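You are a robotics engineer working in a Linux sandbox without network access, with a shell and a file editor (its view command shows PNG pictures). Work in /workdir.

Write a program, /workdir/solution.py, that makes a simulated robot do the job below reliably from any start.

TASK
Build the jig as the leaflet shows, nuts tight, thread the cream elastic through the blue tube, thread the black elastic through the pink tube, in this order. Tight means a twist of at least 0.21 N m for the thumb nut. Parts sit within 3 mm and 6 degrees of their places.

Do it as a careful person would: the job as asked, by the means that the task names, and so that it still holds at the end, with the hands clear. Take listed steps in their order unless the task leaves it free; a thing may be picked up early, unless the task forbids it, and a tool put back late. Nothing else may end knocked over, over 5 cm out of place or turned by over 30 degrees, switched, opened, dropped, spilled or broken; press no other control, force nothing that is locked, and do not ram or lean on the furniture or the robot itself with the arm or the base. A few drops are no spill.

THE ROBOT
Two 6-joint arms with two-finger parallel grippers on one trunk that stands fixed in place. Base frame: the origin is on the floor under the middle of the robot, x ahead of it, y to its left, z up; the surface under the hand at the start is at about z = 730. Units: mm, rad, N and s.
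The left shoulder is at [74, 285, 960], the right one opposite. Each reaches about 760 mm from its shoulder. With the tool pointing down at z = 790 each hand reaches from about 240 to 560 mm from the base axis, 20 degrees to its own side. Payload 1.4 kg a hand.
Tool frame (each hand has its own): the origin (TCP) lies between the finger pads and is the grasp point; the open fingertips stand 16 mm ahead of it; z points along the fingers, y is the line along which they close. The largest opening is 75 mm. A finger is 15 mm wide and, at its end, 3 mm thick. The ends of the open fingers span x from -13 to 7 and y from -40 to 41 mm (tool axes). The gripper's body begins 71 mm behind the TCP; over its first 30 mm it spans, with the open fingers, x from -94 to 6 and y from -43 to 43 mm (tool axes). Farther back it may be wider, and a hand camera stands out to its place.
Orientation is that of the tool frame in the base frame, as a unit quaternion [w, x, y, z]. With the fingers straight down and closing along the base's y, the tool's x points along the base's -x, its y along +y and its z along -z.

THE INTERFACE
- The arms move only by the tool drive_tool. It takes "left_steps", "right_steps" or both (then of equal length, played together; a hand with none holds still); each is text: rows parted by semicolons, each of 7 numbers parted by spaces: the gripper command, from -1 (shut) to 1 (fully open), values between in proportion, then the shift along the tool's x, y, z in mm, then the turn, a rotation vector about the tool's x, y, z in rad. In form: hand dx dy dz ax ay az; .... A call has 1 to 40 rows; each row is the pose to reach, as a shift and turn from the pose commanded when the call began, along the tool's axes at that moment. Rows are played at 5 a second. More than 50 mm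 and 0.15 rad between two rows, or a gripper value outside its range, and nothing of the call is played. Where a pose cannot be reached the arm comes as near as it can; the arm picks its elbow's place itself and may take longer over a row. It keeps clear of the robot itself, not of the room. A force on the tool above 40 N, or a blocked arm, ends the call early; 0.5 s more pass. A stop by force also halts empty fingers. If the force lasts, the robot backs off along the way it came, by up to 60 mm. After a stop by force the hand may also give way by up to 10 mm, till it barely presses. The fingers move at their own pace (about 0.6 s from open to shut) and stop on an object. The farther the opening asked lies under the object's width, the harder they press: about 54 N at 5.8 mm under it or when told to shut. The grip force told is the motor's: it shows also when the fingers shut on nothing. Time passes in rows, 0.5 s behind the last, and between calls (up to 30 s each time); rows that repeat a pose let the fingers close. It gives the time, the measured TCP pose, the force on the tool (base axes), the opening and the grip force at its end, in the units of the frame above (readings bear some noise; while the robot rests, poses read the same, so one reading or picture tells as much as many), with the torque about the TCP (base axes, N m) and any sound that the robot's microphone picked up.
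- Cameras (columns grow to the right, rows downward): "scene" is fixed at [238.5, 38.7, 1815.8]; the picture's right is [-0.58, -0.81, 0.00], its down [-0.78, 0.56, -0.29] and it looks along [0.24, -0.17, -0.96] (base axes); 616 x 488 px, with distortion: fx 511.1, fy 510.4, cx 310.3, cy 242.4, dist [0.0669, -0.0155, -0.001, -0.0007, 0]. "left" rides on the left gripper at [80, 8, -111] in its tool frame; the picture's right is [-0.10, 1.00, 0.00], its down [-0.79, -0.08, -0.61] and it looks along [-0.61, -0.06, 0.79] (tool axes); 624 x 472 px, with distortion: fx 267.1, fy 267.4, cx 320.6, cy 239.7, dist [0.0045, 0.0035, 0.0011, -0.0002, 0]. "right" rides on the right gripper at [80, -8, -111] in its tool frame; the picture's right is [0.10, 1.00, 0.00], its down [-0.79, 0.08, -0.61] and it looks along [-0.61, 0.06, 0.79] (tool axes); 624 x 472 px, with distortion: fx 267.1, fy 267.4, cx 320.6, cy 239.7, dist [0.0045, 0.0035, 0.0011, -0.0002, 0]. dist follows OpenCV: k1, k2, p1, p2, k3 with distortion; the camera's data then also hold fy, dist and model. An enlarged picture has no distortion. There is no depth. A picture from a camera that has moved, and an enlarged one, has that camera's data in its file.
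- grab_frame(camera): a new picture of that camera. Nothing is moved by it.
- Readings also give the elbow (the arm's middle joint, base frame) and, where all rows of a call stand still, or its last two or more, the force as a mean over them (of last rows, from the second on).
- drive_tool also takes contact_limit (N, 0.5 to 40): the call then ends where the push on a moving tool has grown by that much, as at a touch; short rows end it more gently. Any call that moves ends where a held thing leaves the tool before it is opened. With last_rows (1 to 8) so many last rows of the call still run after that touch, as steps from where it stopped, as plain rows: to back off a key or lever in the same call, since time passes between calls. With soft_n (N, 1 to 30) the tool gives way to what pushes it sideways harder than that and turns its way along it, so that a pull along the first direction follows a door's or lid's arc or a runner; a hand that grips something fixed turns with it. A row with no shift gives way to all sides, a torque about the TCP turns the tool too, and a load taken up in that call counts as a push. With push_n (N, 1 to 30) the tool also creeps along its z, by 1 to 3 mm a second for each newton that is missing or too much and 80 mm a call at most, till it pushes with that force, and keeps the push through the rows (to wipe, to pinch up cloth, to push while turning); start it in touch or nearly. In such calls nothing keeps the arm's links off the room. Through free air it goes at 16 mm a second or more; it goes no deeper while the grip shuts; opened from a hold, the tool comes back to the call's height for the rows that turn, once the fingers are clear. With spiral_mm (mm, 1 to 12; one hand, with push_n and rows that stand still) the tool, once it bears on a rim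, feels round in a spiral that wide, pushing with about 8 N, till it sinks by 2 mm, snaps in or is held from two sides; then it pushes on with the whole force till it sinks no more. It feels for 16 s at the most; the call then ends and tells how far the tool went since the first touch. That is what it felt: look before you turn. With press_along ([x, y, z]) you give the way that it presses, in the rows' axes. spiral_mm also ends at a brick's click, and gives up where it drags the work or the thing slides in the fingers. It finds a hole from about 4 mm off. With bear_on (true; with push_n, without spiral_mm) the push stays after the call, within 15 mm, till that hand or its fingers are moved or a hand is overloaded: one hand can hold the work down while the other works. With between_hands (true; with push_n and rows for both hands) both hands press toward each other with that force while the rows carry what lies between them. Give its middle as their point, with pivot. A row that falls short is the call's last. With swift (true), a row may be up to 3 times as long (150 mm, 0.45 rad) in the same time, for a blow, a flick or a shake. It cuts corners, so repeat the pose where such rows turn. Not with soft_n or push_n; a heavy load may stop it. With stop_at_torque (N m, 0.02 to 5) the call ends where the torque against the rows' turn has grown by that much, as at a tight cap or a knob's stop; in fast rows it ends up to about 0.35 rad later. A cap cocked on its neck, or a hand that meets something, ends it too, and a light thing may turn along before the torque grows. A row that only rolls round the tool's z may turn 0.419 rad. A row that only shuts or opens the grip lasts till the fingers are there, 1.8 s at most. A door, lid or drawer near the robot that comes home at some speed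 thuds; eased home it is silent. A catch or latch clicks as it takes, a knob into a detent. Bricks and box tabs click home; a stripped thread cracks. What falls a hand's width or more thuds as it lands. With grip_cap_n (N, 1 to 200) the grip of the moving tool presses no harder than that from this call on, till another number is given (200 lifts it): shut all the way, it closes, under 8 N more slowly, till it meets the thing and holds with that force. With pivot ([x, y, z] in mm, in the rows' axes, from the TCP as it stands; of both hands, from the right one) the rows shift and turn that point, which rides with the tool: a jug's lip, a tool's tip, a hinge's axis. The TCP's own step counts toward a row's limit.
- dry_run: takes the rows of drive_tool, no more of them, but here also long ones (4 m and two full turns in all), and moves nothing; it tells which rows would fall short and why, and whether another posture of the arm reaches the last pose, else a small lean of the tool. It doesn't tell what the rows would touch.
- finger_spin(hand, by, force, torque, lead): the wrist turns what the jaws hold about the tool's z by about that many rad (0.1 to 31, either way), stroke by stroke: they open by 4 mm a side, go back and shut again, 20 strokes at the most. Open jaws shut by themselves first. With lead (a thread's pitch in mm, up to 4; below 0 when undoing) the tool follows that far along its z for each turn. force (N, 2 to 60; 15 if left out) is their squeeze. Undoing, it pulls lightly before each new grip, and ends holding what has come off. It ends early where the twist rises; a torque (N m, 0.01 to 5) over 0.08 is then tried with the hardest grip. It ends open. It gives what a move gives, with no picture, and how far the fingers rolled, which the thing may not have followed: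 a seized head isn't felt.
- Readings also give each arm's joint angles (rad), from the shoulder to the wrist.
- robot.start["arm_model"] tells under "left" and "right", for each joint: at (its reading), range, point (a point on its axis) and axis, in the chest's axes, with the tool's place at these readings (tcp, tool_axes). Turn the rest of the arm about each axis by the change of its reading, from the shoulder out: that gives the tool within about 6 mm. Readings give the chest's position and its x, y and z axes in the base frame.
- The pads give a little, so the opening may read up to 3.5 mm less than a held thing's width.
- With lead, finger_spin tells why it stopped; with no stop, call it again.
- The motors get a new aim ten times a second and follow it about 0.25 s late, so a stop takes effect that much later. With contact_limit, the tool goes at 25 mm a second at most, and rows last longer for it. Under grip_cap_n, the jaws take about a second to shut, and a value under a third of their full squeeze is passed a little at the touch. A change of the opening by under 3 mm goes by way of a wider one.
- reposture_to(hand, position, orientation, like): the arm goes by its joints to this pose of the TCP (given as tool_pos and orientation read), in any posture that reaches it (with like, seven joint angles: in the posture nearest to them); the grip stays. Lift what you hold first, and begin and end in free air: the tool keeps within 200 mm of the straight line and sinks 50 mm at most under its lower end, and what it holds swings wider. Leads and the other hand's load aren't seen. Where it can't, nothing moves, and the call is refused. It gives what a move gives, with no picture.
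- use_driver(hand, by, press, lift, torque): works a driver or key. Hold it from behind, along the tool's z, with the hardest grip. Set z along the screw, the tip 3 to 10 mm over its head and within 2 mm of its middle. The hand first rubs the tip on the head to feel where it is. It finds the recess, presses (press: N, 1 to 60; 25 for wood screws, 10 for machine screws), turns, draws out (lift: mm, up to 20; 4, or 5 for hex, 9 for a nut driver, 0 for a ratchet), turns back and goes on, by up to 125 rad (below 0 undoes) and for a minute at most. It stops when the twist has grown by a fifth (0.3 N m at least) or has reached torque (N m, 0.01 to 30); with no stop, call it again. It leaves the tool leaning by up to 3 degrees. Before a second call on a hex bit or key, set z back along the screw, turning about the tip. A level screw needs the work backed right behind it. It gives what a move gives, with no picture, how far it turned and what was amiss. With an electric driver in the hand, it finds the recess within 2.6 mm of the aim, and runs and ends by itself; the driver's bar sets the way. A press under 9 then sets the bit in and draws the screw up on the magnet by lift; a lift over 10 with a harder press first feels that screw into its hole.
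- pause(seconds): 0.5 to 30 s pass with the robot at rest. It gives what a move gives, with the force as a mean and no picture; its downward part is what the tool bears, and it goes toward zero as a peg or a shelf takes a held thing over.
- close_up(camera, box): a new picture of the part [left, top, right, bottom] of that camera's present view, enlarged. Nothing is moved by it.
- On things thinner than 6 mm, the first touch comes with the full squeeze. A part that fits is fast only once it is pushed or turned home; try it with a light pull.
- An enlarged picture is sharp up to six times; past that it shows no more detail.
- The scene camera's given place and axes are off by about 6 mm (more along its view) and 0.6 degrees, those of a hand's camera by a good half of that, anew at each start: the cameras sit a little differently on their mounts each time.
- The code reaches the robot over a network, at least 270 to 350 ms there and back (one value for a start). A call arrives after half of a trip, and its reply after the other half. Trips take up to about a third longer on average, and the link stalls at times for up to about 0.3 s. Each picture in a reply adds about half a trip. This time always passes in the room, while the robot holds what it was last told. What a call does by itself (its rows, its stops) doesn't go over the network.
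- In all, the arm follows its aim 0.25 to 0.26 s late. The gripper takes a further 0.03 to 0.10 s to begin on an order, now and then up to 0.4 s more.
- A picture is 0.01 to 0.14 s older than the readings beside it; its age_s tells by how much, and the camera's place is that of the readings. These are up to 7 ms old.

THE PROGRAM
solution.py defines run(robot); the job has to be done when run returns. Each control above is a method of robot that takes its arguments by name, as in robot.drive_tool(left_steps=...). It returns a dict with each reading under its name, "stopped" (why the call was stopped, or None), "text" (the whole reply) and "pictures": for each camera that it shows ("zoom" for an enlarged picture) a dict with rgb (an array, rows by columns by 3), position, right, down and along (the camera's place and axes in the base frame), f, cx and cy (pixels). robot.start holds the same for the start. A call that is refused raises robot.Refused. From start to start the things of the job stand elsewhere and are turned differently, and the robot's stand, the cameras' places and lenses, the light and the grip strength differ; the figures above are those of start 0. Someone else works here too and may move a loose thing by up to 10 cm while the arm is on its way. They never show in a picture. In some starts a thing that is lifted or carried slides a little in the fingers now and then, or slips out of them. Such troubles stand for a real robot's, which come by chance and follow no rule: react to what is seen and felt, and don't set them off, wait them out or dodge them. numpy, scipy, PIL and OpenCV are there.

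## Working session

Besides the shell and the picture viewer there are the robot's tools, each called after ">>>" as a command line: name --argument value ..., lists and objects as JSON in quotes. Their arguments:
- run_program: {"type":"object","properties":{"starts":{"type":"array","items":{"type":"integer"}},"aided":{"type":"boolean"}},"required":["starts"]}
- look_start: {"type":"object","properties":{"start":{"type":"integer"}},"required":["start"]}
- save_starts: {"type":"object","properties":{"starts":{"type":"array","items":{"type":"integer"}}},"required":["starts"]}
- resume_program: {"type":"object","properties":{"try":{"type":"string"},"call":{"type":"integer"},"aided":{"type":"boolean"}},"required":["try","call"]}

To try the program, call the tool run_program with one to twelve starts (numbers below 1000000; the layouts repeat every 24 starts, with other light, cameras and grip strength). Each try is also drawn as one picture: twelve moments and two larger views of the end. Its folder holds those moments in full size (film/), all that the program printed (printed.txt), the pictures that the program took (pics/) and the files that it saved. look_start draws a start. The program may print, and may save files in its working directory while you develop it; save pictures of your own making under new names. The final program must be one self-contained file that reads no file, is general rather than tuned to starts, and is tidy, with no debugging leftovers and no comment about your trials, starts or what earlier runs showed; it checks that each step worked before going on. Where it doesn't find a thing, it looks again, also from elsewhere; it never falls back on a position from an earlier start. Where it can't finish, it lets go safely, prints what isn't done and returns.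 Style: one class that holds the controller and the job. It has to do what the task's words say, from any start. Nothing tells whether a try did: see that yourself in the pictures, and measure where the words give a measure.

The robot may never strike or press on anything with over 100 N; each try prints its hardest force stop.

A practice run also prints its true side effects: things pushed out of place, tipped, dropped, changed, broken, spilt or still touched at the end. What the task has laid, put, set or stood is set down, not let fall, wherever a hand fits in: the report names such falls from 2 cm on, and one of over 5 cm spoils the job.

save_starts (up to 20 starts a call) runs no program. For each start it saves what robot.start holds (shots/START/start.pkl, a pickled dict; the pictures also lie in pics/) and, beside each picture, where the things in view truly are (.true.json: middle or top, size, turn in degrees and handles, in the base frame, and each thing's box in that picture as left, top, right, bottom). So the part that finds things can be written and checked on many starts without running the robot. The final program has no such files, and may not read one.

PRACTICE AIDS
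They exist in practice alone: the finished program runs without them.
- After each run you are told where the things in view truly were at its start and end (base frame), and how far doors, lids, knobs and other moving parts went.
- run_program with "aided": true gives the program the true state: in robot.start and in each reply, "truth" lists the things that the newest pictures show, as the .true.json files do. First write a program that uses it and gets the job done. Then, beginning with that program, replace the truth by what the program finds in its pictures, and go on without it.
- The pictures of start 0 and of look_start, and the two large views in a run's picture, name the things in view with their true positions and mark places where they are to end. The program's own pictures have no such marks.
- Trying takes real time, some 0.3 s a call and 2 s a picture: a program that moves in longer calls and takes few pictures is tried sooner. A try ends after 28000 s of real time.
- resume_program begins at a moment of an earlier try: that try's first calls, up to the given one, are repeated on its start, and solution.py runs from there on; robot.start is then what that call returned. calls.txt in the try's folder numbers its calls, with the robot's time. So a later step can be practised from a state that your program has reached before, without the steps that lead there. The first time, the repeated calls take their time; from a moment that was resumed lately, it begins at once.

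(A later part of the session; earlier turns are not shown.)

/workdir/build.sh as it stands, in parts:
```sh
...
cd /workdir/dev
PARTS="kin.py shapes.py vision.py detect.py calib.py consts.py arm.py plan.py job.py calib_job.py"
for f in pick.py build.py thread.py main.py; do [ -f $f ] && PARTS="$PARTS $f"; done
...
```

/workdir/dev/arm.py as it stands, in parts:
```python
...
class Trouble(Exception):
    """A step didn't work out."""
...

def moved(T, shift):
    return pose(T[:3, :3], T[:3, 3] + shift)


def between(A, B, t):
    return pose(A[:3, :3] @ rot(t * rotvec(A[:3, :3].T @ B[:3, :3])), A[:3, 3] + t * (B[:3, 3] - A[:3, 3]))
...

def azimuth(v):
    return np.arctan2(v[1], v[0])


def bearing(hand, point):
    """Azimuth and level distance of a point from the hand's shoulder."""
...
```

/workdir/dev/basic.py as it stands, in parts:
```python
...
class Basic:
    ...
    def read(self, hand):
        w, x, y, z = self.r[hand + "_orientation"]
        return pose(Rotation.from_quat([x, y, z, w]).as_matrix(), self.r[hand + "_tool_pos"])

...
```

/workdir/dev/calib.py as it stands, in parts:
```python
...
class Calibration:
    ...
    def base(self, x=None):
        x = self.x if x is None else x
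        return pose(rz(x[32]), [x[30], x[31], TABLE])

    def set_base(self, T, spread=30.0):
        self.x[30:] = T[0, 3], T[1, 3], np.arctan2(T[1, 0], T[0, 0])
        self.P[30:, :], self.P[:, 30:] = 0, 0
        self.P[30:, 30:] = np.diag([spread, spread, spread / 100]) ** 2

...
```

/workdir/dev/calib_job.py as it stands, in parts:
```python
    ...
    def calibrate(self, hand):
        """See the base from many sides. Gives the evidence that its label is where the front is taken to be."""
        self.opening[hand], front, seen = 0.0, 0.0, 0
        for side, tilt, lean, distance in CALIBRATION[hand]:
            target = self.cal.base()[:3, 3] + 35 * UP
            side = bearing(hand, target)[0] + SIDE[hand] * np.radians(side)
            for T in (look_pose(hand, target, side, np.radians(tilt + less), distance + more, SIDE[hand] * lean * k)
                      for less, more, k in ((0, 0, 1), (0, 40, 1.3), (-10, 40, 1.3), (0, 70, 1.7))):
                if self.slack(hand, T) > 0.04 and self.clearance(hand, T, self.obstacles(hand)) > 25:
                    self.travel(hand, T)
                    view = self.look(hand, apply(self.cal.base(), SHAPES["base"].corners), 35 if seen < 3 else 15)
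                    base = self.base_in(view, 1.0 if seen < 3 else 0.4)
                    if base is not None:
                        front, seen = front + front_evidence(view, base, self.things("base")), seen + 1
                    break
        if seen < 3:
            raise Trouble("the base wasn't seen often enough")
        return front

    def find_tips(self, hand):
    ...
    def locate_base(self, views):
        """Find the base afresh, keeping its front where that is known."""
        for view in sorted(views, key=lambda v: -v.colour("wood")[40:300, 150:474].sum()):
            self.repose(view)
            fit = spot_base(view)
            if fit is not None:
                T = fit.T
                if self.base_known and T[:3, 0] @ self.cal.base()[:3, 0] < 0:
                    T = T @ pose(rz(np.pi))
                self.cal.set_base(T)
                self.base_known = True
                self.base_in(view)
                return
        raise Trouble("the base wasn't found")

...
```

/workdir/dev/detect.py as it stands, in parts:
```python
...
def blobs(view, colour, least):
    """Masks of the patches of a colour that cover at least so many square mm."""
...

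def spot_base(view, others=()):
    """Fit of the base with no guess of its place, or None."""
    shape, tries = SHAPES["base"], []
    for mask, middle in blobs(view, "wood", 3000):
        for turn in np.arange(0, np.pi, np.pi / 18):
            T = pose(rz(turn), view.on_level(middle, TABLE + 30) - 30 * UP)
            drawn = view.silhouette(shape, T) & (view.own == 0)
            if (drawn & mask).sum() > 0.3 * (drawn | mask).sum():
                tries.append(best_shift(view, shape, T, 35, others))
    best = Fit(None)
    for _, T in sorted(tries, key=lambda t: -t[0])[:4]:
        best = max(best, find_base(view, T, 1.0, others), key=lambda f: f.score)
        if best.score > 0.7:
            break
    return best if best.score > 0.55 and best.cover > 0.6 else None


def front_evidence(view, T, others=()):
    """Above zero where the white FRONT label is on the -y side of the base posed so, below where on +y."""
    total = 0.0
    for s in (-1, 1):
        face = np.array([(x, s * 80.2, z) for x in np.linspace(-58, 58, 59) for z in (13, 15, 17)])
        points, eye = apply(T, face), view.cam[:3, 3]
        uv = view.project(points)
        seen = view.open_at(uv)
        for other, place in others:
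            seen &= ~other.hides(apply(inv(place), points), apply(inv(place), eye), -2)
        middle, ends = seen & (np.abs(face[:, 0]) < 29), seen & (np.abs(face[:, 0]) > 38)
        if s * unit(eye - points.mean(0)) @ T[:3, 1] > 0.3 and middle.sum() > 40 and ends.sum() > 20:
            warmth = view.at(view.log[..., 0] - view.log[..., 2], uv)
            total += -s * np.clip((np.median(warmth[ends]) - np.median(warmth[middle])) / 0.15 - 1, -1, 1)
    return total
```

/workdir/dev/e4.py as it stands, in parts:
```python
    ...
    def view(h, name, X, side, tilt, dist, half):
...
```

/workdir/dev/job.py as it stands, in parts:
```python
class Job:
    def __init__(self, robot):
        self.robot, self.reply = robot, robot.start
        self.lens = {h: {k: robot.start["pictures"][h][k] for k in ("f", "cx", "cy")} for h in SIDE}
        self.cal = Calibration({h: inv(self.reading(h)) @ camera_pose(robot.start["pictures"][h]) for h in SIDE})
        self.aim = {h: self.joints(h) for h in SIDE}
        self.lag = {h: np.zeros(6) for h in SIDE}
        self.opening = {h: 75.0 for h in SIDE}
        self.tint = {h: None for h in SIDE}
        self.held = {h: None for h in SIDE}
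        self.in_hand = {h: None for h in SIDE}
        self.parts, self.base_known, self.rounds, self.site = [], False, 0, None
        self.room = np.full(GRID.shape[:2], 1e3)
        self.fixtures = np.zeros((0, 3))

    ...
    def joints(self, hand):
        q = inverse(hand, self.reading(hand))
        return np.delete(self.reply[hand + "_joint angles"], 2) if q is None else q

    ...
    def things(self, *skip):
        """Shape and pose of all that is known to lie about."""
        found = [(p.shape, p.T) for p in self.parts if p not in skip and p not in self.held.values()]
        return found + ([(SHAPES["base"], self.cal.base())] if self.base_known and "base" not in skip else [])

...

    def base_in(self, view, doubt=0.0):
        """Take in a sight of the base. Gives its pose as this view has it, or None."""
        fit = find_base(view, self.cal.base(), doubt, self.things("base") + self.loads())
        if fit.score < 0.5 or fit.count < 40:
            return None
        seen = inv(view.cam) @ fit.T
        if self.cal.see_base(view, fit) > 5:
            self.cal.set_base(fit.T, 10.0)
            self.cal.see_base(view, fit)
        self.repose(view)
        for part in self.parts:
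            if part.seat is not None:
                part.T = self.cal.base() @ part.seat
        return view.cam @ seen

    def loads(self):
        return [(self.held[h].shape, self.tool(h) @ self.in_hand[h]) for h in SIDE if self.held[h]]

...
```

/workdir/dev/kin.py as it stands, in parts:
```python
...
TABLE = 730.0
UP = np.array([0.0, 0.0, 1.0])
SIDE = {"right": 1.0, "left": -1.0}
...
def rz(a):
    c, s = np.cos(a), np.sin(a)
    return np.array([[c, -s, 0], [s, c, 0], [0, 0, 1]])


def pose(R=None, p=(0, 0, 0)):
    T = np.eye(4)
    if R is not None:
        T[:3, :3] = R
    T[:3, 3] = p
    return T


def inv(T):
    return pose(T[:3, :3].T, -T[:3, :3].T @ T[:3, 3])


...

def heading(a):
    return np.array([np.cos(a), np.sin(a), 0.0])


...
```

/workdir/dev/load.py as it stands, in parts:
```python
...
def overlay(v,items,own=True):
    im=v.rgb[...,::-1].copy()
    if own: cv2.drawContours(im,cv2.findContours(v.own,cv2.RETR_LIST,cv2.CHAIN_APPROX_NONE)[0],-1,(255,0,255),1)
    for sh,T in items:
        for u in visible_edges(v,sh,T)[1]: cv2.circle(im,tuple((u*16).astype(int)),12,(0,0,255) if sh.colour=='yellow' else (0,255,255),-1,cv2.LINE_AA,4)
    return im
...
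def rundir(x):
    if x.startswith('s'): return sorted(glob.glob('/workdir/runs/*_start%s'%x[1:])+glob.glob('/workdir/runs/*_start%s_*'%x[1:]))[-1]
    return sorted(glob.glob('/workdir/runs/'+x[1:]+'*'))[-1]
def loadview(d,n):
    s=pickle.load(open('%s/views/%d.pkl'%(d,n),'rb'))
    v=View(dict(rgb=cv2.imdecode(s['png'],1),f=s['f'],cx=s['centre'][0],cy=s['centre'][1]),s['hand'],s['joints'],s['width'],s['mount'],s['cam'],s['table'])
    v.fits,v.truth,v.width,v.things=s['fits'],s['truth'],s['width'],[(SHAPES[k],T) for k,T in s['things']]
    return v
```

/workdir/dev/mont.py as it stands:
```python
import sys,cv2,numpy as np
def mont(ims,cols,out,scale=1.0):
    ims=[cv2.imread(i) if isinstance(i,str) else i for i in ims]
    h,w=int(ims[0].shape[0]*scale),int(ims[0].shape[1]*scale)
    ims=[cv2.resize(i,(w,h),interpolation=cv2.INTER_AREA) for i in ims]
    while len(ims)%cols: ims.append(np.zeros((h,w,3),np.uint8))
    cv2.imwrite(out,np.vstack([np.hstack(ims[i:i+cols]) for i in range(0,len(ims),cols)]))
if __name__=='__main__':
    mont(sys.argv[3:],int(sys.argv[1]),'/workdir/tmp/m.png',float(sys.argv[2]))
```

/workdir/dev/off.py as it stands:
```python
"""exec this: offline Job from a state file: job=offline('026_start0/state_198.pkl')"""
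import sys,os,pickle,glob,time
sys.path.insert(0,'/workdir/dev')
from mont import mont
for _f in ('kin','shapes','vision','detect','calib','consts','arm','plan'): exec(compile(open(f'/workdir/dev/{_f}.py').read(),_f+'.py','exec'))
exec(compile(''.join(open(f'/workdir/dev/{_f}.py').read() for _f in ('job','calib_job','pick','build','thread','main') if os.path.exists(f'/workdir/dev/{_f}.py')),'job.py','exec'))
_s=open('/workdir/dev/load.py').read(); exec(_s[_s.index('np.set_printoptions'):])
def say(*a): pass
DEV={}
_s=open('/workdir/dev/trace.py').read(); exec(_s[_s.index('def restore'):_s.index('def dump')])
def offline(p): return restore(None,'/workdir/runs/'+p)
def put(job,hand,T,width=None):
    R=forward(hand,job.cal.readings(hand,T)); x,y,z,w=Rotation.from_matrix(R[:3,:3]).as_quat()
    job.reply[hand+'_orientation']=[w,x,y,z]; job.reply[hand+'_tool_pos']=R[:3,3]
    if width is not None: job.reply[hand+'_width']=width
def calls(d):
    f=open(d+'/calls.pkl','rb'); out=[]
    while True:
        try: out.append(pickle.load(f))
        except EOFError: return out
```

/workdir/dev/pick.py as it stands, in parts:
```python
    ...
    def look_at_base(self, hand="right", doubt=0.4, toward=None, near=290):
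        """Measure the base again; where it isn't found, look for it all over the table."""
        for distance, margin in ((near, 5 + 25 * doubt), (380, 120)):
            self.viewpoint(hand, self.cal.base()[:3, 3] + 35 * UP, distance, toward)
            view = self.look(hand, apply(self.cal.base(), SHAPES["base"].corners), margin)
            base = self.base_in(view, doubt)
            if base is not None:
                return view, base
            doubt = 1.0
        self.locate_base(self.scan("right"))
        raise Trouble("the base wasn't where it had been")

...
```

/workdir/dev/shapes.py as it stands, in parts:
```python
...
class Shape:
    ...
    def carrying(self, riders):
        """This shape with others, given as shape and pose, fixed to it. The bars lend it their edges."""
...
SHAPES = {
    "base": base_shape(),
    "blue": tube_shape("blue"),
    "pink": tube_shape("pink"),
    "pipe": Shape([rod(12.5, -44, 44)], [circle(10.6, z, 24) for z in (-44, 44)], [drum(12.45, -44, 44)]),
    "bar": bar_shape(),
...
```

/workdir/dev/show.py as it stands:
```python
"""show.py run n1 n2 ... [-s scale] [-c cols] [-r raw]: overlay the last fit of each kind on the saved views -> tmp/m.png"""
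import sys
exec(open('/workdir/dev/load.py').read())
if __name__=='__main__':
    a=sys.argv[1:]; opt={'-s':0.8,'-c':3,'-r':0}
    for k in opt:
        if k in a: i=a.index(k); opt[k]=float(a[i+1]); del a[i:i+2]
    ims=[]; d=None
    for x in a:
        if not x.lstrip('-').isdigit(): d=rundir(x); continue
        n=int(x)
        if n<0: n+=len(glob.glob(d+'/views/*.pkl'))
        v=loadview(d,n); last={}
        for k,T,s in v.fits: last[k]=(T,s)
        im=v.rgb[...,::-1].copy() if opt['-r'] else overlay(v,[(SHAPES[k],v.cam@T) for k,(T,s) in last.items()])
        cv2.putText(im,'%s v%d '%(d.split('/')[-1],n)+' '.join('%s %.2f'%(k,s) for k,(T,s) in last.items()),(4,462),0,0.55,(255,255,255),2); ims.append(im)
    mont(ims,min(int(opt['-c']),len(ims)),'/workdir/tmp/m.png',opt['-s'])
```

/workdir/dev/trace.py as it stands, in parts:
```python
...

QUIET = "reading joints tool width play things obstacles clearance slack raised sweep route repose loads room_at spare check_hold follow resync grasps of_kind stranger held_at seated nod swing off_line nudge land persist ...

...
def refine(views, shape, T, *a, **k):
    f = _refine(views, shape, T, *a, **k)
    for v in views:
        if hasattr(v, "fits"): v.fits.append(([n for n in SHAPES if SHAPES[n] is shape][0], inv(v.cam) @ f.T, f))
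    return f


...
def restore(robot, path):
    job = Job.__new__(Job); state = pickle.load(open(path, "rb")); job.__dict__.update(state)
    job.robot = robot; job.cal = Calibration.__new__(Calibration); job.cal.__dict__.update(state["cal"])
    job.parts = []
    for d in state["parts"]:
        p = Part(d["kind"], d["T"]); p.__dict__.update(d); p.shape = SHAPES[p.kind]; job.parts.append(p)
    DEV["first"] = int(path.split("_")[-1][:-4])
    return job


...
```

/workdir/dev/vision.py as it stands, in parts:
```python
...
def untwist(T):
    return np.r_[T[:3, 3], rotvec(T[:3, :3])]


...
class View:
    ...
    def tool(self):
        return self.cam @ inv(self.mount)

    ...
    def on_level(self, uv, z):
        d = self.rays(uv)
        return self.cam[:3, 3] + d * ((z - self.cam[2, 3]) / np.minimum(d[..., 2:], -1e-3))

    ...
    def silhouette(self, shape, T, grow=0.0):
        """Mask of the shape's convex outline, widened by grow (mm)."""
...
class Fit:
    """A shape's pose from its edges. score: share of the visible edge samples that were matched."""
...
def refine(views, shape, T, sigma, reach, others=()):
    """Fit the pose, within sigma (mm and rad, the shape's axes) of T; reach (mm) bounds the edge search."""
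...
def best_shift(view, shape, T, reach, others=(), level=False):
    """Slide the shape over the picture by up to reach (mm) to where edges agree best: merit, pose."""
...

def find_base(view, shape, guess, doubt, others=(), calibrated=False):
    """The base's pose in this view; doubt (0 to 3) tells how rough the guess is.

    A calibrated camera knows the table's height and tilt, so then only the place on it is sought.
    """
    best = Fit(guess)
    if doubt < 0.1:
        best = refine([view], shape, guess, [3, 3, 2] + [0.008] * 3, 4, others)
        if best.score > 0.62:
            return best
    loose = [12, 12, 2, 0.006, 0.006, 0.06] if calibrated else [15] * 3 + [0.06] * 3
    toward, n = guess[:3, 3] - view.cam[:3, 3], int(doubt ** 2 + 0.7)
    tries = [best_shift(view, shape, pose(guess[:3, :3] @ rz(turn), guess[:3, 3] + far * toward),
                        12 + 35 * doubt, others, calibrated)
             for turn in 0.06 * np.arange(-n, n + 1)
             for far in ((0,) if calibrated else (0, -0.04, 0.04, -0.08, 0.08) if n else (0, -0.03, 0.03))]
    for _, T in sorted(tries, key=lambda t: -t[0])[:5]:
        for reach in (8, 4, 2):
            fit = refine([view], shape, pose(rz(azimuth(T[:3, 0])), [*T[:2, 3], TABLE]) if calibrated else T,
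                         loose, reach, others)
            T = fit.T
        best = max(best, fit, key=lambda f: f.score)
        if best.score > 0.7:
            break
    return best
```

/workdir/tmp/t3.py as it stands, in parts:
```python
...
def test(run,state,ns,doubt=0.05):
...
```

```bash
cd /workdir/dev; grep -n "def azimuth" *.py; python3 - <<'E'
def sub(f,a,b,n=1):
    s=open(f).read(); assert s.count(a)>=1,(f,a); open(f,'w').write(s.replace(a,b) if n==0 else s.replace(a,b,n))
sub('arm.py','''def azimuth(v):
    return np.arctan2(v[1], v[0])


''','')
sub('kin.py','''def heading(a):''','''def azimuth(v):
    return np.arctan2(v[1], v[0])


def heading(a):''')
s=open('detect.py').read(); i=s.index('def spot_base'); j=s.index('def front_evidence')
s=s[:i]+'''def spot_base(view, shape, yaw, calibrated):
    """Fit of the base, turned by a quarter turn at most from yaw, with no guess of its place; or None."""
    tries = []
    for mask, middle in blobs(view, "wood", 1200 if shape.riders else 3000):
        for turn in yaw + np.arange(-9, 9) * np.pi / 18:
            T = pose(rz(turn), view.on_level(middle, TABLE + 30) - 30 * UP)
            drawn = view.silhouette(shape, T) & (view.own == 0)
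            if shape.riders or (drawn & mask).sum() > 0.3 * (drawn | mask).sum():
                tries.append(best_shift(view, shape, T, 70 if shape.riders else 35, (), calibrated))
    best = Fit(None)
    for _, T in sorted(tries, key=lambda t: -t[0])[:4]:
        best = max(best, find_base(view, shape, T, 1.0, (), calibrated), key=lambda f: f.score)
        if best.score > 0.7:
            break
    return best if best.score > 0.55 and best.cover > 0.6 else None


'''+s[j:]
open('detect.py','w').write(s)
sub('job.py','''        fit = find_base(view, self.cal.base(), doubt, self.things("base") + self.loads())
        if fit.score < 0.5 or fit.count < 40:
            return None
''','''        others = [(p.shape, p.T) for p in self.parts if p.seat is None and p not in self.held.values()]
        fit = find_base(view, self.jig(), self.cal.base(), doubt, others + self.loads(), self.calibrated[view.hand])
        if fit.score < 0.5 or fit.count < 40:
            return None
''')
sub('job.py','''    def base_in(self''','''    def jig(self):
        """The base's shape with all that sits in it."""
        return SHAPES["base"].carrying([(p.shape, p.seat) for p in self.parts if p.seat is not None])

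    def base_in(self''')
sub('job.py','''        self.held = {h: None for h in SIDE}
''','''        self.calibrated = {h: False for h in SIDE}
        self.held = {h: None for h in SIDE}
''')
sub('calib_job.py','''            raise Trouble("the base wasn't seen often enough")
''','''            raise Trouble("the base wasn't seen often enough")
        self.calibrated[hand] = True
''')
sub('calib_job.py','''            fit = spot_base(view)
            if fit is not None:
                T = fit.T
                if self.base_known and T[:3, 0] @ self.cal.base()[:3, 0] < 0:
                    T = T @ pose(rz(np.pi))
                self.cal.set_base(T)
''','''            fit = spot_base(view, self.jig(), azimuth(self.cal.base()[:3, 0]), self.calibrated[view.hand])
            if fit is not None:
                self.cal.set_base(fit.T)
''')
sub('pick.py','''            doubt = 1.0
        self.locate''','''            doubt = 3.0 if self.calibrated[hand] else 1.0
        self.locate''')
sub('trace.py','''    job.robot = robot;''','''    job.__dict__.setdefault("calibrated", {"right": True, "left": False})
    job.robot = robot;''')
sub('trace.py','''[n for n in SHAPES if SHAPES[n] is shape][0]''','''([n for n in SHAPES if SHAPES[n] is shape] + ["base"])[0]''')
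sub('trace.py','QUIET = "reading','QUIET = "jig reading')
E
cd ..; for s in 1 2 3; do echo == $s; awk '/run_down right/{f=1} f' runs/026_start$s/log.txt | grep base_in | head -5 | cut -c1-150; done;  awk '$1>645 && $1<675' runs/026_start4/log.txt | cut -c1-170
```

```text
arm.py:52:def azimuth(v):
== 1
 487.3 #246    base_in v66 0.05 -> [ 0.2 -1.   1.  -0.  -0.   0.3] fit(0.88 n92 c0.25 [399.8 -177.2 731.1|z -0.00 0.00 1.00]) cpu 0.1
 505.5 #251    base_in v67 0.05 -> [ 0.4 -0.9  1.1  0.  -0.   0.3] fit(0.84 n95 c0.26 [399.8 -177.1 731.1|z 0.00 -0.00 1.00]) cpu 0.1
 524.5 #256    base_in v68 0.05 -> [ 0.3 -0.8  1.3 -0.1 -0.1  0.3] fit(0.84 n91 c0.25 [399.7 -177.2 731.3|z -0.00 -0.00 1.00]) cpu 0.1
 543.2 #261    base_in v69 0.05 -> [ 0.5 -0.8  1.8  0.1 -0.1  0.3] fit(0.74 n104 c0.28 [399.8 -176.9 731.8|z 0.00 -0.00 1.00]) cpu 0.1
 562.1 #266    base_in v70 0.05 -> [ 0.4 -0.7  1.4 -0.  -0.1  0.3] fit(0.82 n93 c0.25 [399.7 -177.0 731.5|z -0.00 -0.00 1.00]) cpu 0.1
== 2
 834.6 #438    base_in v119 0.05 -> [ 1.4 -1.  -3.  -0.2 -0.3  0.3] fit(0.70 n89 c0.24 [453.5 -154.9 726.8|z -0.00 -0.01 1.00]) cpu 0.1
 855.5 #444    base_in v120 0.05 -> [ 1.3 -0.6 -3.3 -0.  -0.2  0.3] fit(0.68 n88 c0.24 [453.1 -155.0 726.6|z -0.00 -0.00 1.00]) cpu 0.1
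 876.6 #450    base_in v121 0.05 -> [ 1.3 -0.4 -3.4 -0.1 -0.2  0.4] fit(0.66 n86 c0.23 [452.9 -155.2 726.5|z -0.00 -0.00 1.00]) cpu 0.1
 897.3 #456    base_in v122 0.05 -> [ 1.1 -0.3 -1.9 -0.2 -0.2  0.3] fit(0.66 n89 c0.24 [452.7 -155.5 728.0|z -0.00 -0.00 1.00]) cpu 0.1
 917.6 #462    base_in v123 0.05 -> [ 1.2 -0.2 -3.4 -0.  -0.2  0.3] fit(0.65 n86 c0.23 [452.7 -155.4 726.6|z -0.00 -0.00 1.00]) cpu 0.1
== 3
 944.8 #492    base_in v124 0.05 -> [-0.3  1.   1.2  0.   0.   0.4] fit(0.77 n171 c0.42 [359.8 -211.2 731.3|z 0.00 0.00 1.00]) cpu 0.1
 963.8 #497    base_in v125 0.05 -> [-0.4  0.6  1.3  0.1  0.1  0.4] fit(0.79 n169 c0.41 [359.4 -211.3 731.3|z -0.00 -0.00 1.00]) cpu 0.1
 982.3 #502    base_in v126 0.05 -> [-0.2  0.8  1.8  0.4  0.1  0.2] fit(0.77 n165 c0.40 [359.6 -211.4 731.9|z -0.01 -0.00 1.00]) cpu 0.1
1001.2 #507    base_in v127 0.05 -> [-0.8  0.4  1.1 -0.   0.1  0.2] fit(0.83 n166 c0.40 [359.1 -210.7 731.1|z 0.00 -0.00 1.00]) cpu 0.2
1020.5 #512    base_in v128 0.05 -> [-0.2  0.6  0.9 -0.   0.   0.2] fit(0.83 n170 c0.41 [359.5 -211.4 731.0|z 0.00 0.00 1.00]) cpu 0.1
 646.7 #301    aim_at_stud -> [401.5 -145.2 732.0|z 0.00 -0.00 1.00]
 648.5 #302    gauge right [34.5 0.0 112.0|z 0.00 0.00 1.00] False
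 648.5 #303     look right v79 zoom 2.0 cpu 0.0
 648.5 #303     see_held v79
 648.5 #303     base_in v79 0.05 -> [-0.   0.1 -0.3 -0.  -0.1 -0. ] fit(0.80 n41 c0.10 [401.5 -145.9 729.7|z -0.00 -0.00 1.00]) cpu 0.1
 648.5 #303    gauge -> [401.5 -145.9 729.7|z -0.00 -0.00 1.00]
 648.5 #303    result [-0.9  0.3 -4.9] [ 2.1 -0.  -4.9]
 648.5 #303   set_on_stud -> [401.5 -145.9 729.7|z -0.00 -0.00 1.00]
 648.5 #303   lower right [401.5 -145.9 729.7|z -0.00 -0.00 1.00] [34.5 0.0 96.7|z 0.00 0.00 1.00] (5,1,-2)
 651.2 #304    lowered [ 0.2 -2.3 -0.8] [3.2 1.9 4.7]
 651.2 #304   lower -> -0.76
 652.7 #305   fingers right 54 -> 54.50
 652.7 #305   run_down right nut@396,-112
 657.7 #307    look right v80 zoom 1.9 cpu 0.0
 657.7 #307    base_in v80 0.05 -> [-0.  -0.  -8.7 -0.9 -0.2 -0. ] fit(0.81 n86 c0.23 [403.1 -143.1 721.3|z -0.02 -0.01 1.00]) cpu 0.6
 661.7 #309    settle right [395.7 -109.8 825.9|z 0.00 0.00 -1.00] off [0.9 0.6 2.6] 0.5deg F [-0.2 -0.5  4.1] w 54.50 -> 2.82
 663.6 #310    fingers right 0 -> 28.40
 663.6 #310    stroke right [396.2 -110.1 828.3|z -0.00 -0.00 -1.00] 3.52
 671.4 #311       TEXT drive_tool stopped in row 27 (right hand): the torque grew by the amount asked; the commanded pose is now the measured one
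 673.0 #312     felt 2.91 2.85 0.09
 674.6 #313     felt 2.97 2.89 0.28
```

```bash
cd /workdir; python3 - <<'E'
exec(open('/workdir/dev/off.py').read())
job=offline('026_start4/state_271.pkl')
for n,kw,r,st in calls(rundir('r026_start4')):
    if 646<r['clock']<672 or 690<r['clock']<728:
        job.reply=r; T=inv(job.cal.base())@job.tool('right')
        print(r['clock'],st,len(kw.get('right_steps','').split(';')),T[:3,3],'az %.2f'%azimuth(T[:3,0]),r['right_contact_force'],r['right_width'],job.joints('right'))
E
python3 dev/show.py r026_start4 79 80 81 83 -r 1 -c 2 -s 0.9
```

```text
646.7 ['aim_at_stud'] 5 [ 34.17  -3.27 127.7 ] az 1.59 [-0.8, -0.3, -0.4] 28.6 [0.48 0.69 1.39 1.12 1.56 0.39]
648.5 ['set_on_stud'] 5 [ 34.07  -1.07 118.27] az 1.59 [-1.3, -0.8, -0.2] 28.6 [0.48 0.72 1.39 1.12 1.56 0.39]
651.2 ['lower'] 6 [ 33.91  -2.2  107.12] az 1.58 [3.2, 1.9, 4.7] 28.6 [0.48 0.71 1.44 1.05 1.57 0.4 ]
652.7 ['fingers'] 2 [ 33.91  -0.37 105.64] az 1.57 [0.9, 0.8, 0.1] 54.5 [0.48 0.71 1.45 1.05 1.56 0.4 ]
657.7 ['run_down'] 21 [ 35.44   1.15 105.37] az -2.60 [1.5, 1.8, 0.5] 54.5 [ 0.63  0.54  1.74  0.93  1.56 -1.55]
660.2 ['settle'] 3 [ 36.75  -1.51 100.93] az -2.60 [0.1, 0.0, 1.6] 54.5 [ 0.63  0.55  1.74  0.91  1.56 -1.55]
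661.7 ['settle'] 3 [37.02 -0.75 98.69] az -2.60 [-0.2, -0.5, 4.1] 54.5 [ 0.63  0.55  1.75  0.91  1.56 -1.55]
663.6 ['fingers'] 2 [36.18 -0.32 98.49] az -2.60 [-2.0, -1.9, 5.1] 28.4 [ 0.63  0.56  1.74  0.91  1.56 -1.55]
671.4 ['stroke'] 32 [35.24  0.31 98.64] az 0.83 [-0.8, 1.5, -1.4] 28.5 [0.42 0.64 1.61 0.95 1.56 1.09]
692.8 ['travel'] 14 [ 38.53   1.41 142.42] az 1.94 [-2.7, -1.6, -0.5] 54.2 [0.52 0.67 1.37 1.16 1.56 0.08]
694.5 ['line'] 4 [ 34.5    0.92 104.97] az 1.93 [-1.6, -0.2, 0.4] 54.2 [0.51 0.72 1.45 1.05 1.56 0.09]
698.9 ['run_down'] 18 [ 36.23  -0.49 102.68] az -2.60 [2.8, 0.2, -0.6] 54.2 [ 0.63  0.55  1.74  0.93  1.56 -1.55]
701.6 ['settle'] 3 [ 37.56   1.7  105.87] az -2.60 [1.5, 0.1, -1.1] 54.2 [ 0.63  0.54  1.74  0.93  1.56 -1.54]
703.2 ['fingers'] 2 [ 38.59   0.53 105.9 ] az -2.60 [2.9, 1.4, 0.1] 28.5 [ 0.63  0.54  1.74  0.93  1.56 -1.55]
710.3 ['stroke'] 31 [ 36.33  -0.51 104.88] az 0.17 [2.0, 0.4, -0.4] 28.1 [0.4  0.54 1.74 0.93 1.57 1.73]
711.7 ['fingers'] 2 [ 36.51  -0.93 104.93] az 0.16 [1.5, 0.6, -0.4] 54.3 [0.4  0.54 1.74 0.92 1.57 1.75]
719.0 ['run_down'] 32 [ 36.08   0.37 103.7 ] az -2.60 [1.9, 1.9, -0.3] 54.3 [ 0.63  0.54  1.74  0.93  1.56 -1.55]
721.6 ['settle'] 3 [ 37.66  -0.73 100.14] az -2.60 [-0.2, -0.6, 0.3] 54.3 [ 0.63  0.55  1.74  0.92  1.56 -1.55]
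723.1 ['settle'] 3 [38.03 -0.46 95.05] az -2.60 [1.0, -0.7, 0.7] 54.3 [ 0.63  0.56  1.74  0.91  1.55 -1.55]
725.0 ['fingers'] 2 [39.44  2.15 95.46] az -2.51 [1.5, 0.5, 5.2] 31.7 [ 0.64  0.56  1.74  0.93  1.56 -1.63]
726.6 ['stroke'] 30 [31.89  0.67 96.  ] az -2.63 [2.0, 1.4, 1.5] 28.4 [ 0.64  0.61  1.68  0.99  1.6  -1.51]
```

View /workdir/tmp/m.png

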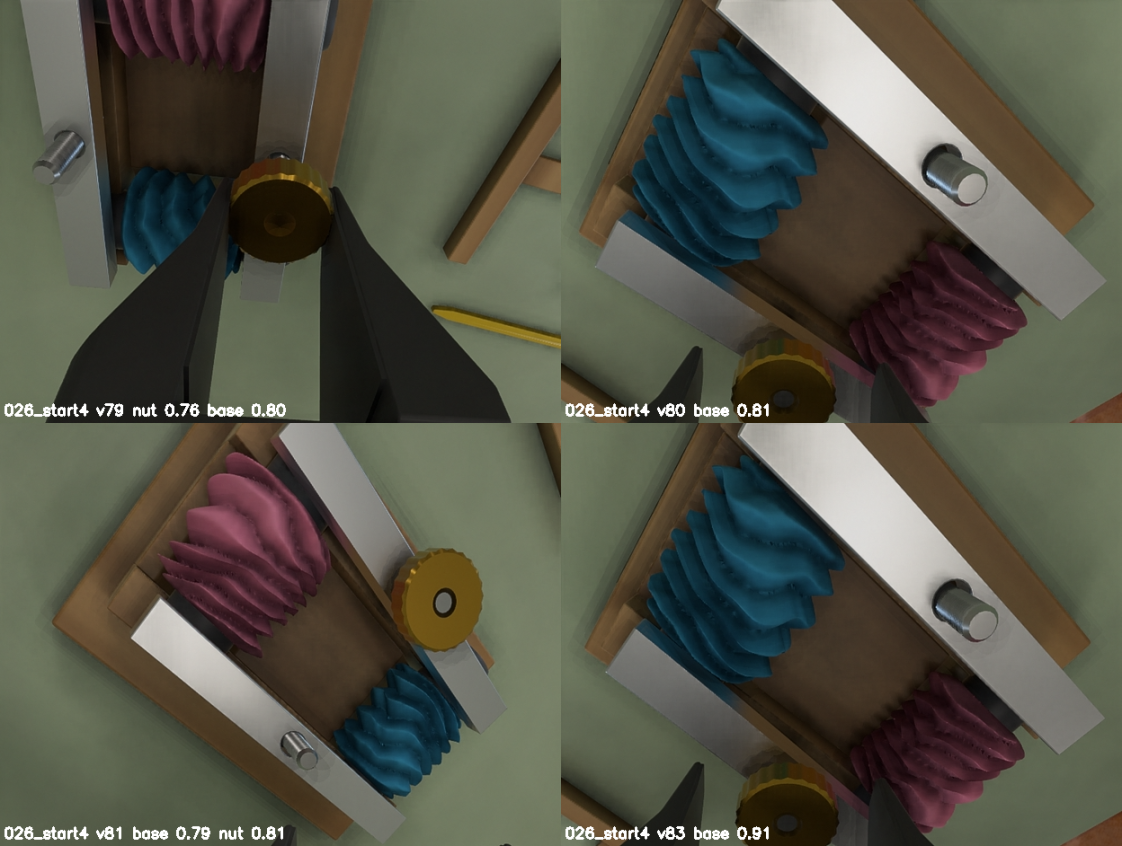

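```bash
cd /workdir; cat > tmp/t4.py <<'E'
exec(open('/workdir/dev/off.py').read())
d=rundir('r026_start4'); v=loadview(d,80); guess=[T for s,T in v.things if s is SHAPES['base']][0]
riders=[(s,inv(guess)@T) for s,T in v.things if s is not SHAPES['base'] and (np.abs((inv(guess)@T)[:2,3])<60).all()]
J=SHAPES['base'].carrying(riders)
f=find_base(v,J,guess,0.05,[],True); g=refine([v],J,guess,[10]*3+[.05]*3,8); g=refine([v],J,g.T,[10]*3+[.05]*3,3)
print(untwist(inv(guess)@g.T)*[1,1,1,57,57,57],g.score)
mont([overlay(v,[(J,T)]) for T in (guess,f.T,g.T)],2,'tmp/m.png',1.0)
E
python3 tmp/t4.py
```

```text
[ 3.85 -0.51 -1.   -0.11 -0.58  0.11] 0.7844036697247706
```

View /workdir/tmp/m.png

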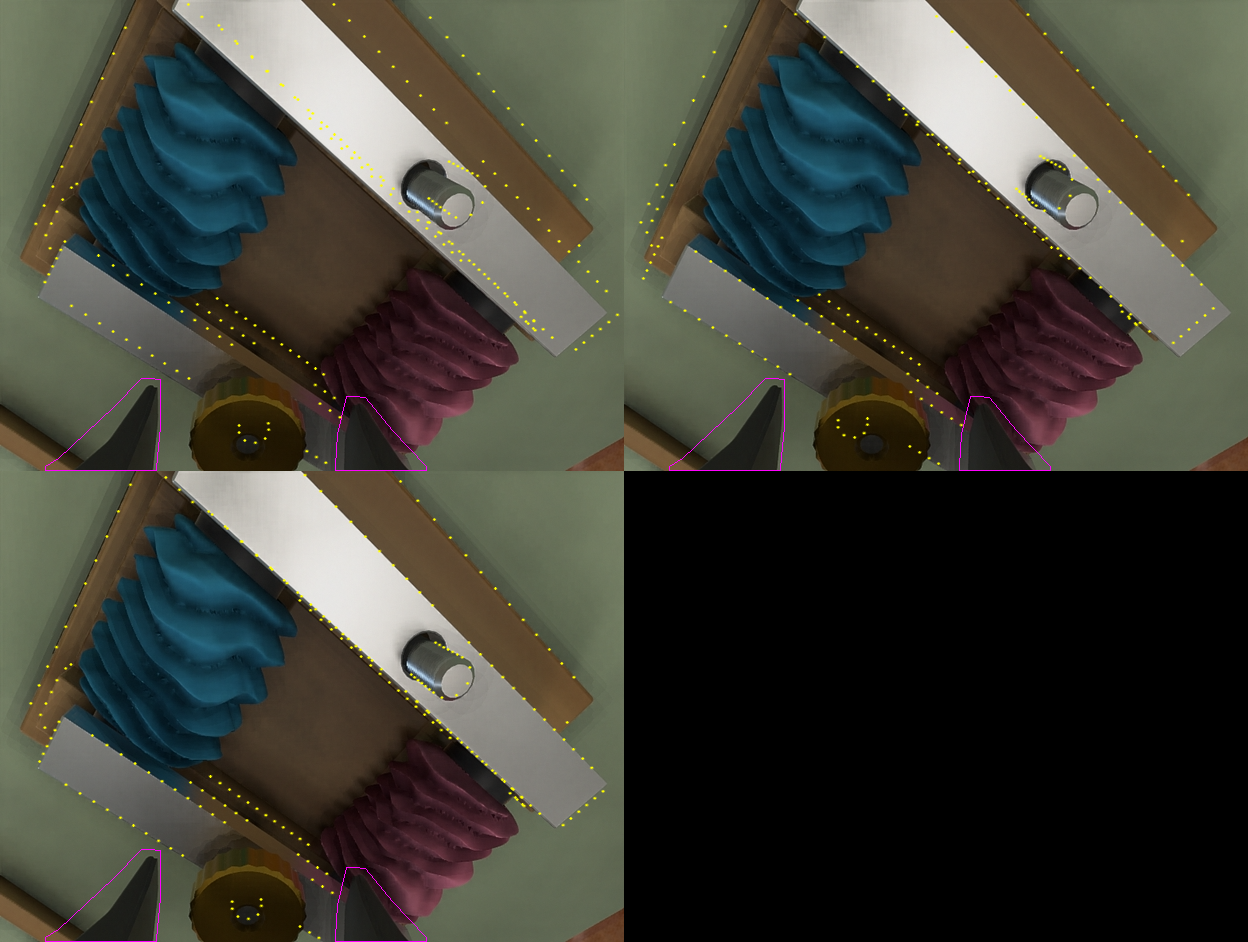

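```bash
cd /workdir/dev; cat > ed.py <<'E'
def sub(f,a,b,n=1):
    s=open('/workdir/dev/'+f).read(); assert s.count(a)>=1,(f,a); open('/workdir/dev/'+f,'w').write(s.replace(a,b) if n==0 else s.replace(a,b,n))
def cut(f,a,b,new):
    s=open('/workdir/dev/'+f).read(); i=s.index(a); j=len(s) if b is None else s.index(b,i); open('/workdir/dev/'+f,'w').write(s[:i]+new+s[j:])
E
python3 - <<'E'
from ed import *
cut('vision.py','def find_base',None,'''def find_base(view, shape, guess, doubt, others=(), calibrated=False):
    """The base's pose in this view; doubt (0 to 3) tells how rough the guess is.

    A calibrated camera knows the table's height and tilt, so then only the place on it is sought.
    """
    loose = [10, 10, 2, 0.008, 0.008, 0.06] if calibrated else [15] * 3 + [0.06] * 3

    def close_in(T):
        for reach in (8, 4, 2):
            fit = refine([view], shape, moved(T, (TABLE - T[2, 3]) * UP) if calibrated and reach > 4 else T,
                         loose, reach, others)
            T = fit.T
        return fit

    best = refine([view], shape, guess, [3, 3, 2] + [0.008] * 3, 4, others) if doubt < 0.1 else Fit(guess)
    if best.score < 0.62 and calibrated:
        best = max(best, close_in(guess), key=lambda f: f.score)
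    if best.score < (0.62 if doubt < 0.1 else 0.7):
        toward, n = guess[:3, 3] - view.cam[:3, 3], int(doubt ** 2 + 0.7)
        tries = [best_shift(view, shape, pose(guess[:3, :3] @ rz(turn), guess[:3, 3] + far * toward),
                            12 + 35 * doubt, others, calibrated)
                 for turn in 0.06 * np.arange(-n, n + 1)
                 for far in ((0,) if calibrated else (0, -0.04, 0.04, -0.08, 0.08) if n else (0, -0.03, 0.03))]
        for _, T in sorted(tries, key=lambda t: -t[0])[:5]:
            best = max(best, close_in(T), key=lambda f: f.score - 0.05 * calibrated * (f is not best))
            if best.score > 0.7:
                break
    if len(shape.lines) > len(SHAPES["base"].lines):
        own = copy.copy(shape)
        own.lines = SHAPES["base"].lines
        fine = refine([view], own, best.T, [1.2] * 3 + [0.005] * 3, 2, others)
        if fine.score > 0.55:
            best = Fit(fine.T, (fine.score + best.score) / 2, best.count, best.cover, fine.information)
    return best
''')
sub('arm.py','''def moved(T, shift):
    return pose(T[:3, :3], T[:3, 3] + shift)


''','')
sub('kin.py','''def inv(T):''','''def moved(T, shift):
    return pose(T[:3, :3], T[:3, 3] + shift)


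def inv(T):''')
E
cd ..; python3 tmp/t3.py
```

```text
71 0.75 n172 [ 1.12  1.61 -0.79  0.11  0.16  0.52] | old 0.82 n55 [0.83 1.14 1.37] studs mm [ 0.8  -0.89  0.18 -1.29] 0.8s
72 0.71 n144 [ 0.24 -0.52 -1.14 -0.15 -0.34 -0.08] | old 0.67 n52 [ 0.09  0.15 -0.54] studs mm [-0.13 -0.02 -0.53  0.23] 0.2s
73 0.75 n159 [ 0.17 -0.23 -1.42 -0.16 -0.29 -0.04] | old 0.79 n48 [-0.28  0.28  0.89] studs mm [ 0.6  -0.99 -0.36 -0.78] 0.2s
75 0.79 n160 [-0.05 -1.05 -1.01 -0.32 -0.2  -0.02] | old 0.92 n52 [ 0.09 -0.17  2.66] studs mm [ 0.87 -1.33 -0.37 -1.27] 0.2s
76 0.79 n163 [ 0.4  -0.63 -1.38 -0.28 -0.24 -0.04] | old 0.90 n50 [-0.   -0.18  0.76] studs mm [ 0.69 -1.03 -0.09 -0.94] 0.2s
78 0.76 n158 [ 0.39 -1.03 -1.63 -0.28 -0.36 -0.13] | old 0.85 n47 [ 0.64 -0.11  1.9 ] studs mm [ 1.04 -1.38 -0.36 -1.32] 0.2s
80 0.82 n218 [ 4.13 -0.39 -0.   -0.11 -0.71  0.29] | old 0.53 n102 [ 0.56 -0.52 -0.92] studs mm [-2.12  3.89 -1.17  2.88] 0.5s
81 0.77 n307 [-1.22  3.81 -0.15  0.01  0.02 -2.14] | old 0.33 n141 [-0.65 -0.29 -0.9 ] studs mm [-3.12 -1.67 -1.47 -1.11] 0.6s
82 0.74 n314 [ 1.13  0.47 -0.26 -0.03  0.06  0.08] | old 0.69 n147 [ 0.92  0.46 -0.69] studs mm [ 0.5  -0.51  0.46 -0.84] 0.2s
83 0.73 n231 [ 3.39 -0.47 -0.66 -0.11 -0.48  0.15] | old 0.63 n101 [ 1.08 -0.35 -0.16] studs mm [-2.16  0.9  -0.99  0.67] 0.7s
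84 0.73 n228 [ 3.22 -0.83 -0.69 -0.17 -0.53  0.19] | old 0.57 n108 [ 1.41 -0.81 -0.75] studs mm [-1.79  1.88 -1.09  1.13] 0.6s
85 0.46 n186 [-11.75  13.16   2.1    0.21   0.81 -24.89] | old 0.23 n95 [ 0.16  0.85 -0.73] studs mm [ -1.29 -29.24 -10.71  -1.73] 3.5s
86 0.54 n302 [-11.25  11.84  -0.05  -0.77   0.25 -23.68] | old 0.21 n165 [0.51 0.79 0.89] studs mm [-11.58 -12.53  -9.14   1.39] 3.5s
87 0.60 n369 [-11.74  11.32   0.1   -0.43   0.17 -23.71] | old 0.32 n225 [ 0.23 -0.35 -0.87] studs mm [-8.24 -9.01 -6.89  1.7 ] 3.9s
93 0.55 n293 [-11.17  12.33   0.1   -0.44   0.29 -23.64] | old 0.24 n147 [0.17 0.13 0.25] studs mm [-11.68 -12.39  -9.21   1.62] 3.8s
94 0.62 n365 [-11.8   11.35  -0.31  -0.4    0.23 -23.78] | old 0.25 n244 [-0.89 -0.02 -0.27] studs mm [-7.89 -9.3  -6.42  1.66] 4.2s
56 0.00 n0 [0. 0. 0. 0. 0. 0.] | old 0.00 n0 [0. 0. 0.] studs mm [0. 0. 0. 0.] 0.1s
57 0.00 n0 [0. 0. 0. 0. 0. 0.] | old 0.00 n0 [0. 0. 0.] studs mm [0. 0. 0. 0.] 0.1s
58 0.00 n0 [0. 0. 0. 0. 0. 0.] | old 0.00 n0 [0. 0. 0.] studs mm [0. 0. 0. 0.] 0.1s
60 0.74 n160 [ 0.51 -0.41 -0.11 -0.29 -0.24 -0.1 ] | old 0.96 n50 [0.4  0.45 0.23] studs mm [-0.02 -0.03 -0.23  0.18] 0.2s
62 0.84 n139 [ 0.25 -0.63 -0.47 -0.21 -0.37 -0.15] | old 0.95 n42 [0.12 0.27 0.13] studs mm [-0.05 -0.05 -0.41  0.22] 0.2s
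84 0.63 n138 [ 1.07  0.54 -1.05 -0.03  0.06 -0.  ] | old 0.76 n50 [ 1.9   0.86 -0.26] studs mm [ 0.05 -0.16 -0.32 -0.22] 1.1s
85 0.64 n116 [ 0.34 -0.99 -1.53  0.29 -0.03 -0.18] | old 0.85 n33 [ 0.34 -0.   -0.67] studs mm [ 0.1   0.69 -0.55  0.76] 0.2s
86 0.66 n314 [ 1.18 -1.14 -1.38 -0.21  0.09 -0.02] | old 0.69 n143 [1.8  0.18 0.06] studs mm [ 0.07 -0.28 -0.17 -0.38] 0.7s
87 0.61 n134 [-0.22  1.3  -0.54  0.24 -0.08 -0.25] | old 0.88 n48 [ 0.23  0.59 -1.02] studs mm [-0.35  0.01 -0.24  0.21] 0.9s
```

```bash
cd /workdir/dev; python3 - <<'E'
from ed import *
cut('vision.py','def find_base',None,'''def find_base(view, shape, guess, doubt, others=(), calibrated=False):
    """The pose of the base, with what it carries, in this view; doubt (0 to 3) tells how rough the guess is.

    A calibrated camera knows the table's height and tilt, so then only the place on it is sought.
    """
    loose = [10, 10, 2, 0.008, 0.008, 0.06] if calibrated else [15] * 3 + [0.06] * 3

    def by_own_edges(T, reach):
        riders = [(rider, T @ inv(back)) for rider, back in shape.riders]
        return refine([view], SHAPES["base"], T, [3, 3, 3] + [0.008] * 3, reach, [*others, *riders])

    def close_in(T):
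        for reach in (8, 4, 2):
            fit = refine([view], shape, moved(T, (TABLE - T[2, 3]) * UP) if calibrated and reach > 4 else T,
                         loose, reach, others)
            T = fit.T
        return fit

    if doubt < 0.1:
        fit = by_own_edges(guess, 4)
        if fit.score > 0.7 and fit.count > 28:
            return fit
    best = close_in(guess) if calibrated else Fit(guess)
    if best.score < 0.68:
        toward, n = guess[:3, 3] - view.cam[:3, 3], int(doubt ** 2 + 0.7)
        tries = [best_shift(view, shape, pose(guess[:3, :3] @ rz(turn), guess[:3, 3] + far * toward),
                            12 + 35 * doubt, others, calibrated)
                 for turn in 0.06 * np.arange(-n, n + 1)
                 for far in ((0,) if calibrated else (0, -0.04, 0.04, -0.08, 0.08) if n else (0, -0.03, 0.03))]
        for _, T in sorted(tries, key=lambda t: -t[0])[:5]:
            best = max(best, close_in(T), key=lambda f: f.score - 0.05 * calibrated * (f is not best))
            if best.score > 0.7:
                break
    if shape.riders and best.score > 0.35:
        fit = by_own_edges(best.T, 2.5)
        if fit.score > best.score and fit.count > 28:
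            return fit
    return best if best.count >= 40 else Fit(guess)
''')
sub('job.py','if fit.score < 0.5 or fit.count < 40:','if fit.score < 0.5:')
E
cd ..; python3 tmp/t3.py
```

```text
71 0.80 n55 [0.82 1.2  1.48 0.01 0.26 0.11] | old 0.82 n55 [0.83 1.14 1.37] studs mm [0.01 0.01 0.05 0.01] 0.1s
72 0.84 n43 [-0.02 -0.99 -0.1  -0.73  0.25 -0.03] | old 0.67 n52 [ 0.09  0.15 -0.54] studs mm [0.13 0.21 0.33 0.12] 1.0s
73 0.79 n48 [-0.3   0.3   0.92 -0.02  0.16 -0.01] | old 0.79 n48 [-0.28  0.28  0.89] studs mm [ 0.01  0.    0.02 -0.01] 0.1s
75 0.90 n52 [ 0.08 -0.15  2.8  -0.04 -0.07  0.06] | old 0.92 n52 [ 0.09 -0.17  2.66] studs mm [-0.02  0.03  0.04  0.04] 0.1s
76 0.86 n50 [-0.02 -0.13  0.82 -0.02  0.06 -0.04] | old 0.90 n50 [-0.   -0.18  0.76] studs mm [ 0.01 -0.01  0.05 -0.04] 0.1s
78 0.85 n48 [ 0.62 -0.04  2.01  0.   -0.3   0.02] | old 0.85 n47 [ 0.64 -0.11  1.9 ] studs mm [-0.    0.03  0.06  0.  ] 0.1s
80 0.93 n105 [ 4.31 -0.24  0.97 -0.01 -0.86  0.29] | old 0.53 n102 [ 0.56 -0.52 -0.92] studs mm [-1.65  4.03 -1.14  3.47] 0.6s
81 0.86 n147 [-1.28  3.81 -0.36  0.08  0.07 -2.16] | old 0.33 n141 [-0.65 -0.29 -0.9 ] studs mm [-3.08 -1.68 -1.48 -1.06] 0.6s
82 0.82 n147 [ 1.15  0.49 -0.41  0.    0.05  0.12] | old 0.69 n147 [ 0.92  0.46 -0.69] studs mm [ 0.5  -0.53  0.42 -0.84] 1.0s
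83 0.94 n107 [ 3.8  -0.12  1.27  0.   -0.77  0.21] | old 0.63 n101 [ 1.08 -0.35 -0.16] studs mm [-1.08  1.49 -0.75  2.06] 1.0s
84 0.93 n101 [ 3.58 -0.52  1.17  0.04 -0.8   0.16] | old 0.57 n108 [ 1.41 -0.81 -0.75] studs mm [-0.87  2.26 -1.07  2.29] 1.0s
85 0.54 n63 [-12.33  13.19   3.42   0.2    0.63 -24.88] | old 0.23 n95 [ 0.16  0.85 -0.73] studs mm [ -2.47 -29.67 -11.34  -1.63] 3.0s
86 0.58 n137 [-11.16  12.19   0.14  -0.61   0.24 -23.6 ] | old 0.21 n165 [0.51 0.79 0.89] studs mm [-11.61 -12.44  -9.13   1.42] 3.7s
87 0.65 n198 [-11.74  11.32   0.2   -0.5    0.18 -23.68] | old 0.32 n225 [ 0.23 -0.35 -0.87] studs mm [-8.26 -9.02 -6.88  1.68] 3.5s
93 0.62 n128 [-11.08  12.51   0.19  -0.34   0.28 -23.65] | old 0.24 n147 [0.17 0.13 0.25] studs mm [-11.67 -12.36  -9.19   1.65] 3.6s
94 0.65 n193 [-11.82  11.45  -0.01  -0.46   0.28 -23.73] | old 0.25 n244 [-0.89 -0.02 -0.27] studs mm [-7.9  -9.25 -6.39  1.67] 3.9s
56 0.00 n0 [0. 0. 0. 0. 0. 0.] | old 0.00 n0 [0. 0. 0.] studs mm [0. 0. 0. 0.] 0.1s
57 0.00 n0 [0. 0. 0. 0. 0. 0.] | old 0.00 n0 [0. 0. 0.] studs mm [0. 0. 0. 0.] 0.1s
58 0.00 n0 [0. 0. 0. 0. 0. 0.] | old 0.00 n0 [0. 0. 0.] studs mm [0. 0. 0. 0.] 0.1s
60 0.96 n50 [ 0.4   0.45  0.24  0.01 -0.05  0.03] | old 0.96 n50 [0.4  0.45 0.23] studs mm [-0.  0.  0. -0.] 0.1s
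62 0.98 n42 [ 0.11  0.28  0.11  0.01 -0.07 -0.02] | old 0.95 n42 [0.12 0.27 0.13] studs mm [ 0.   -0.01 -0.   -0.02] 0.1s
84 0.78 n50 [ 1.91  0.91 -0.23  0.06 -0.43  0.22] | old 0.76 n50 [ 1.9   0.86 -0.26] studs mm [-0.   -0.01  0.01 -0.  ] 0.1s
85 0.76 n33 [ 0.32 -0.07 -0.93  0.05 -0.1   0.  ] | old 0.85 n33 [ 0.34 -0.   -0.67] studs mm [ 0.03 -0.07 -0.07 -0.07] 0.1s
86 0.74 n142 [ 1.81  0.19 -0.07  0.14 -0.07  0.04] | old 0.69 n143 [1.8  0.18 0.06] studs mm [ 0.09 -0.01  0.07 -0.05] 0.1s
87 0.81 n48 [ 0.23  0.5  -1.12 -0.13 -0.09 -0.03] | old 0.88 n48 [ 0.23  0.59 -1.02] studs mm [ 0.   -0.01 -0.03 -0.01] 0.1s
```

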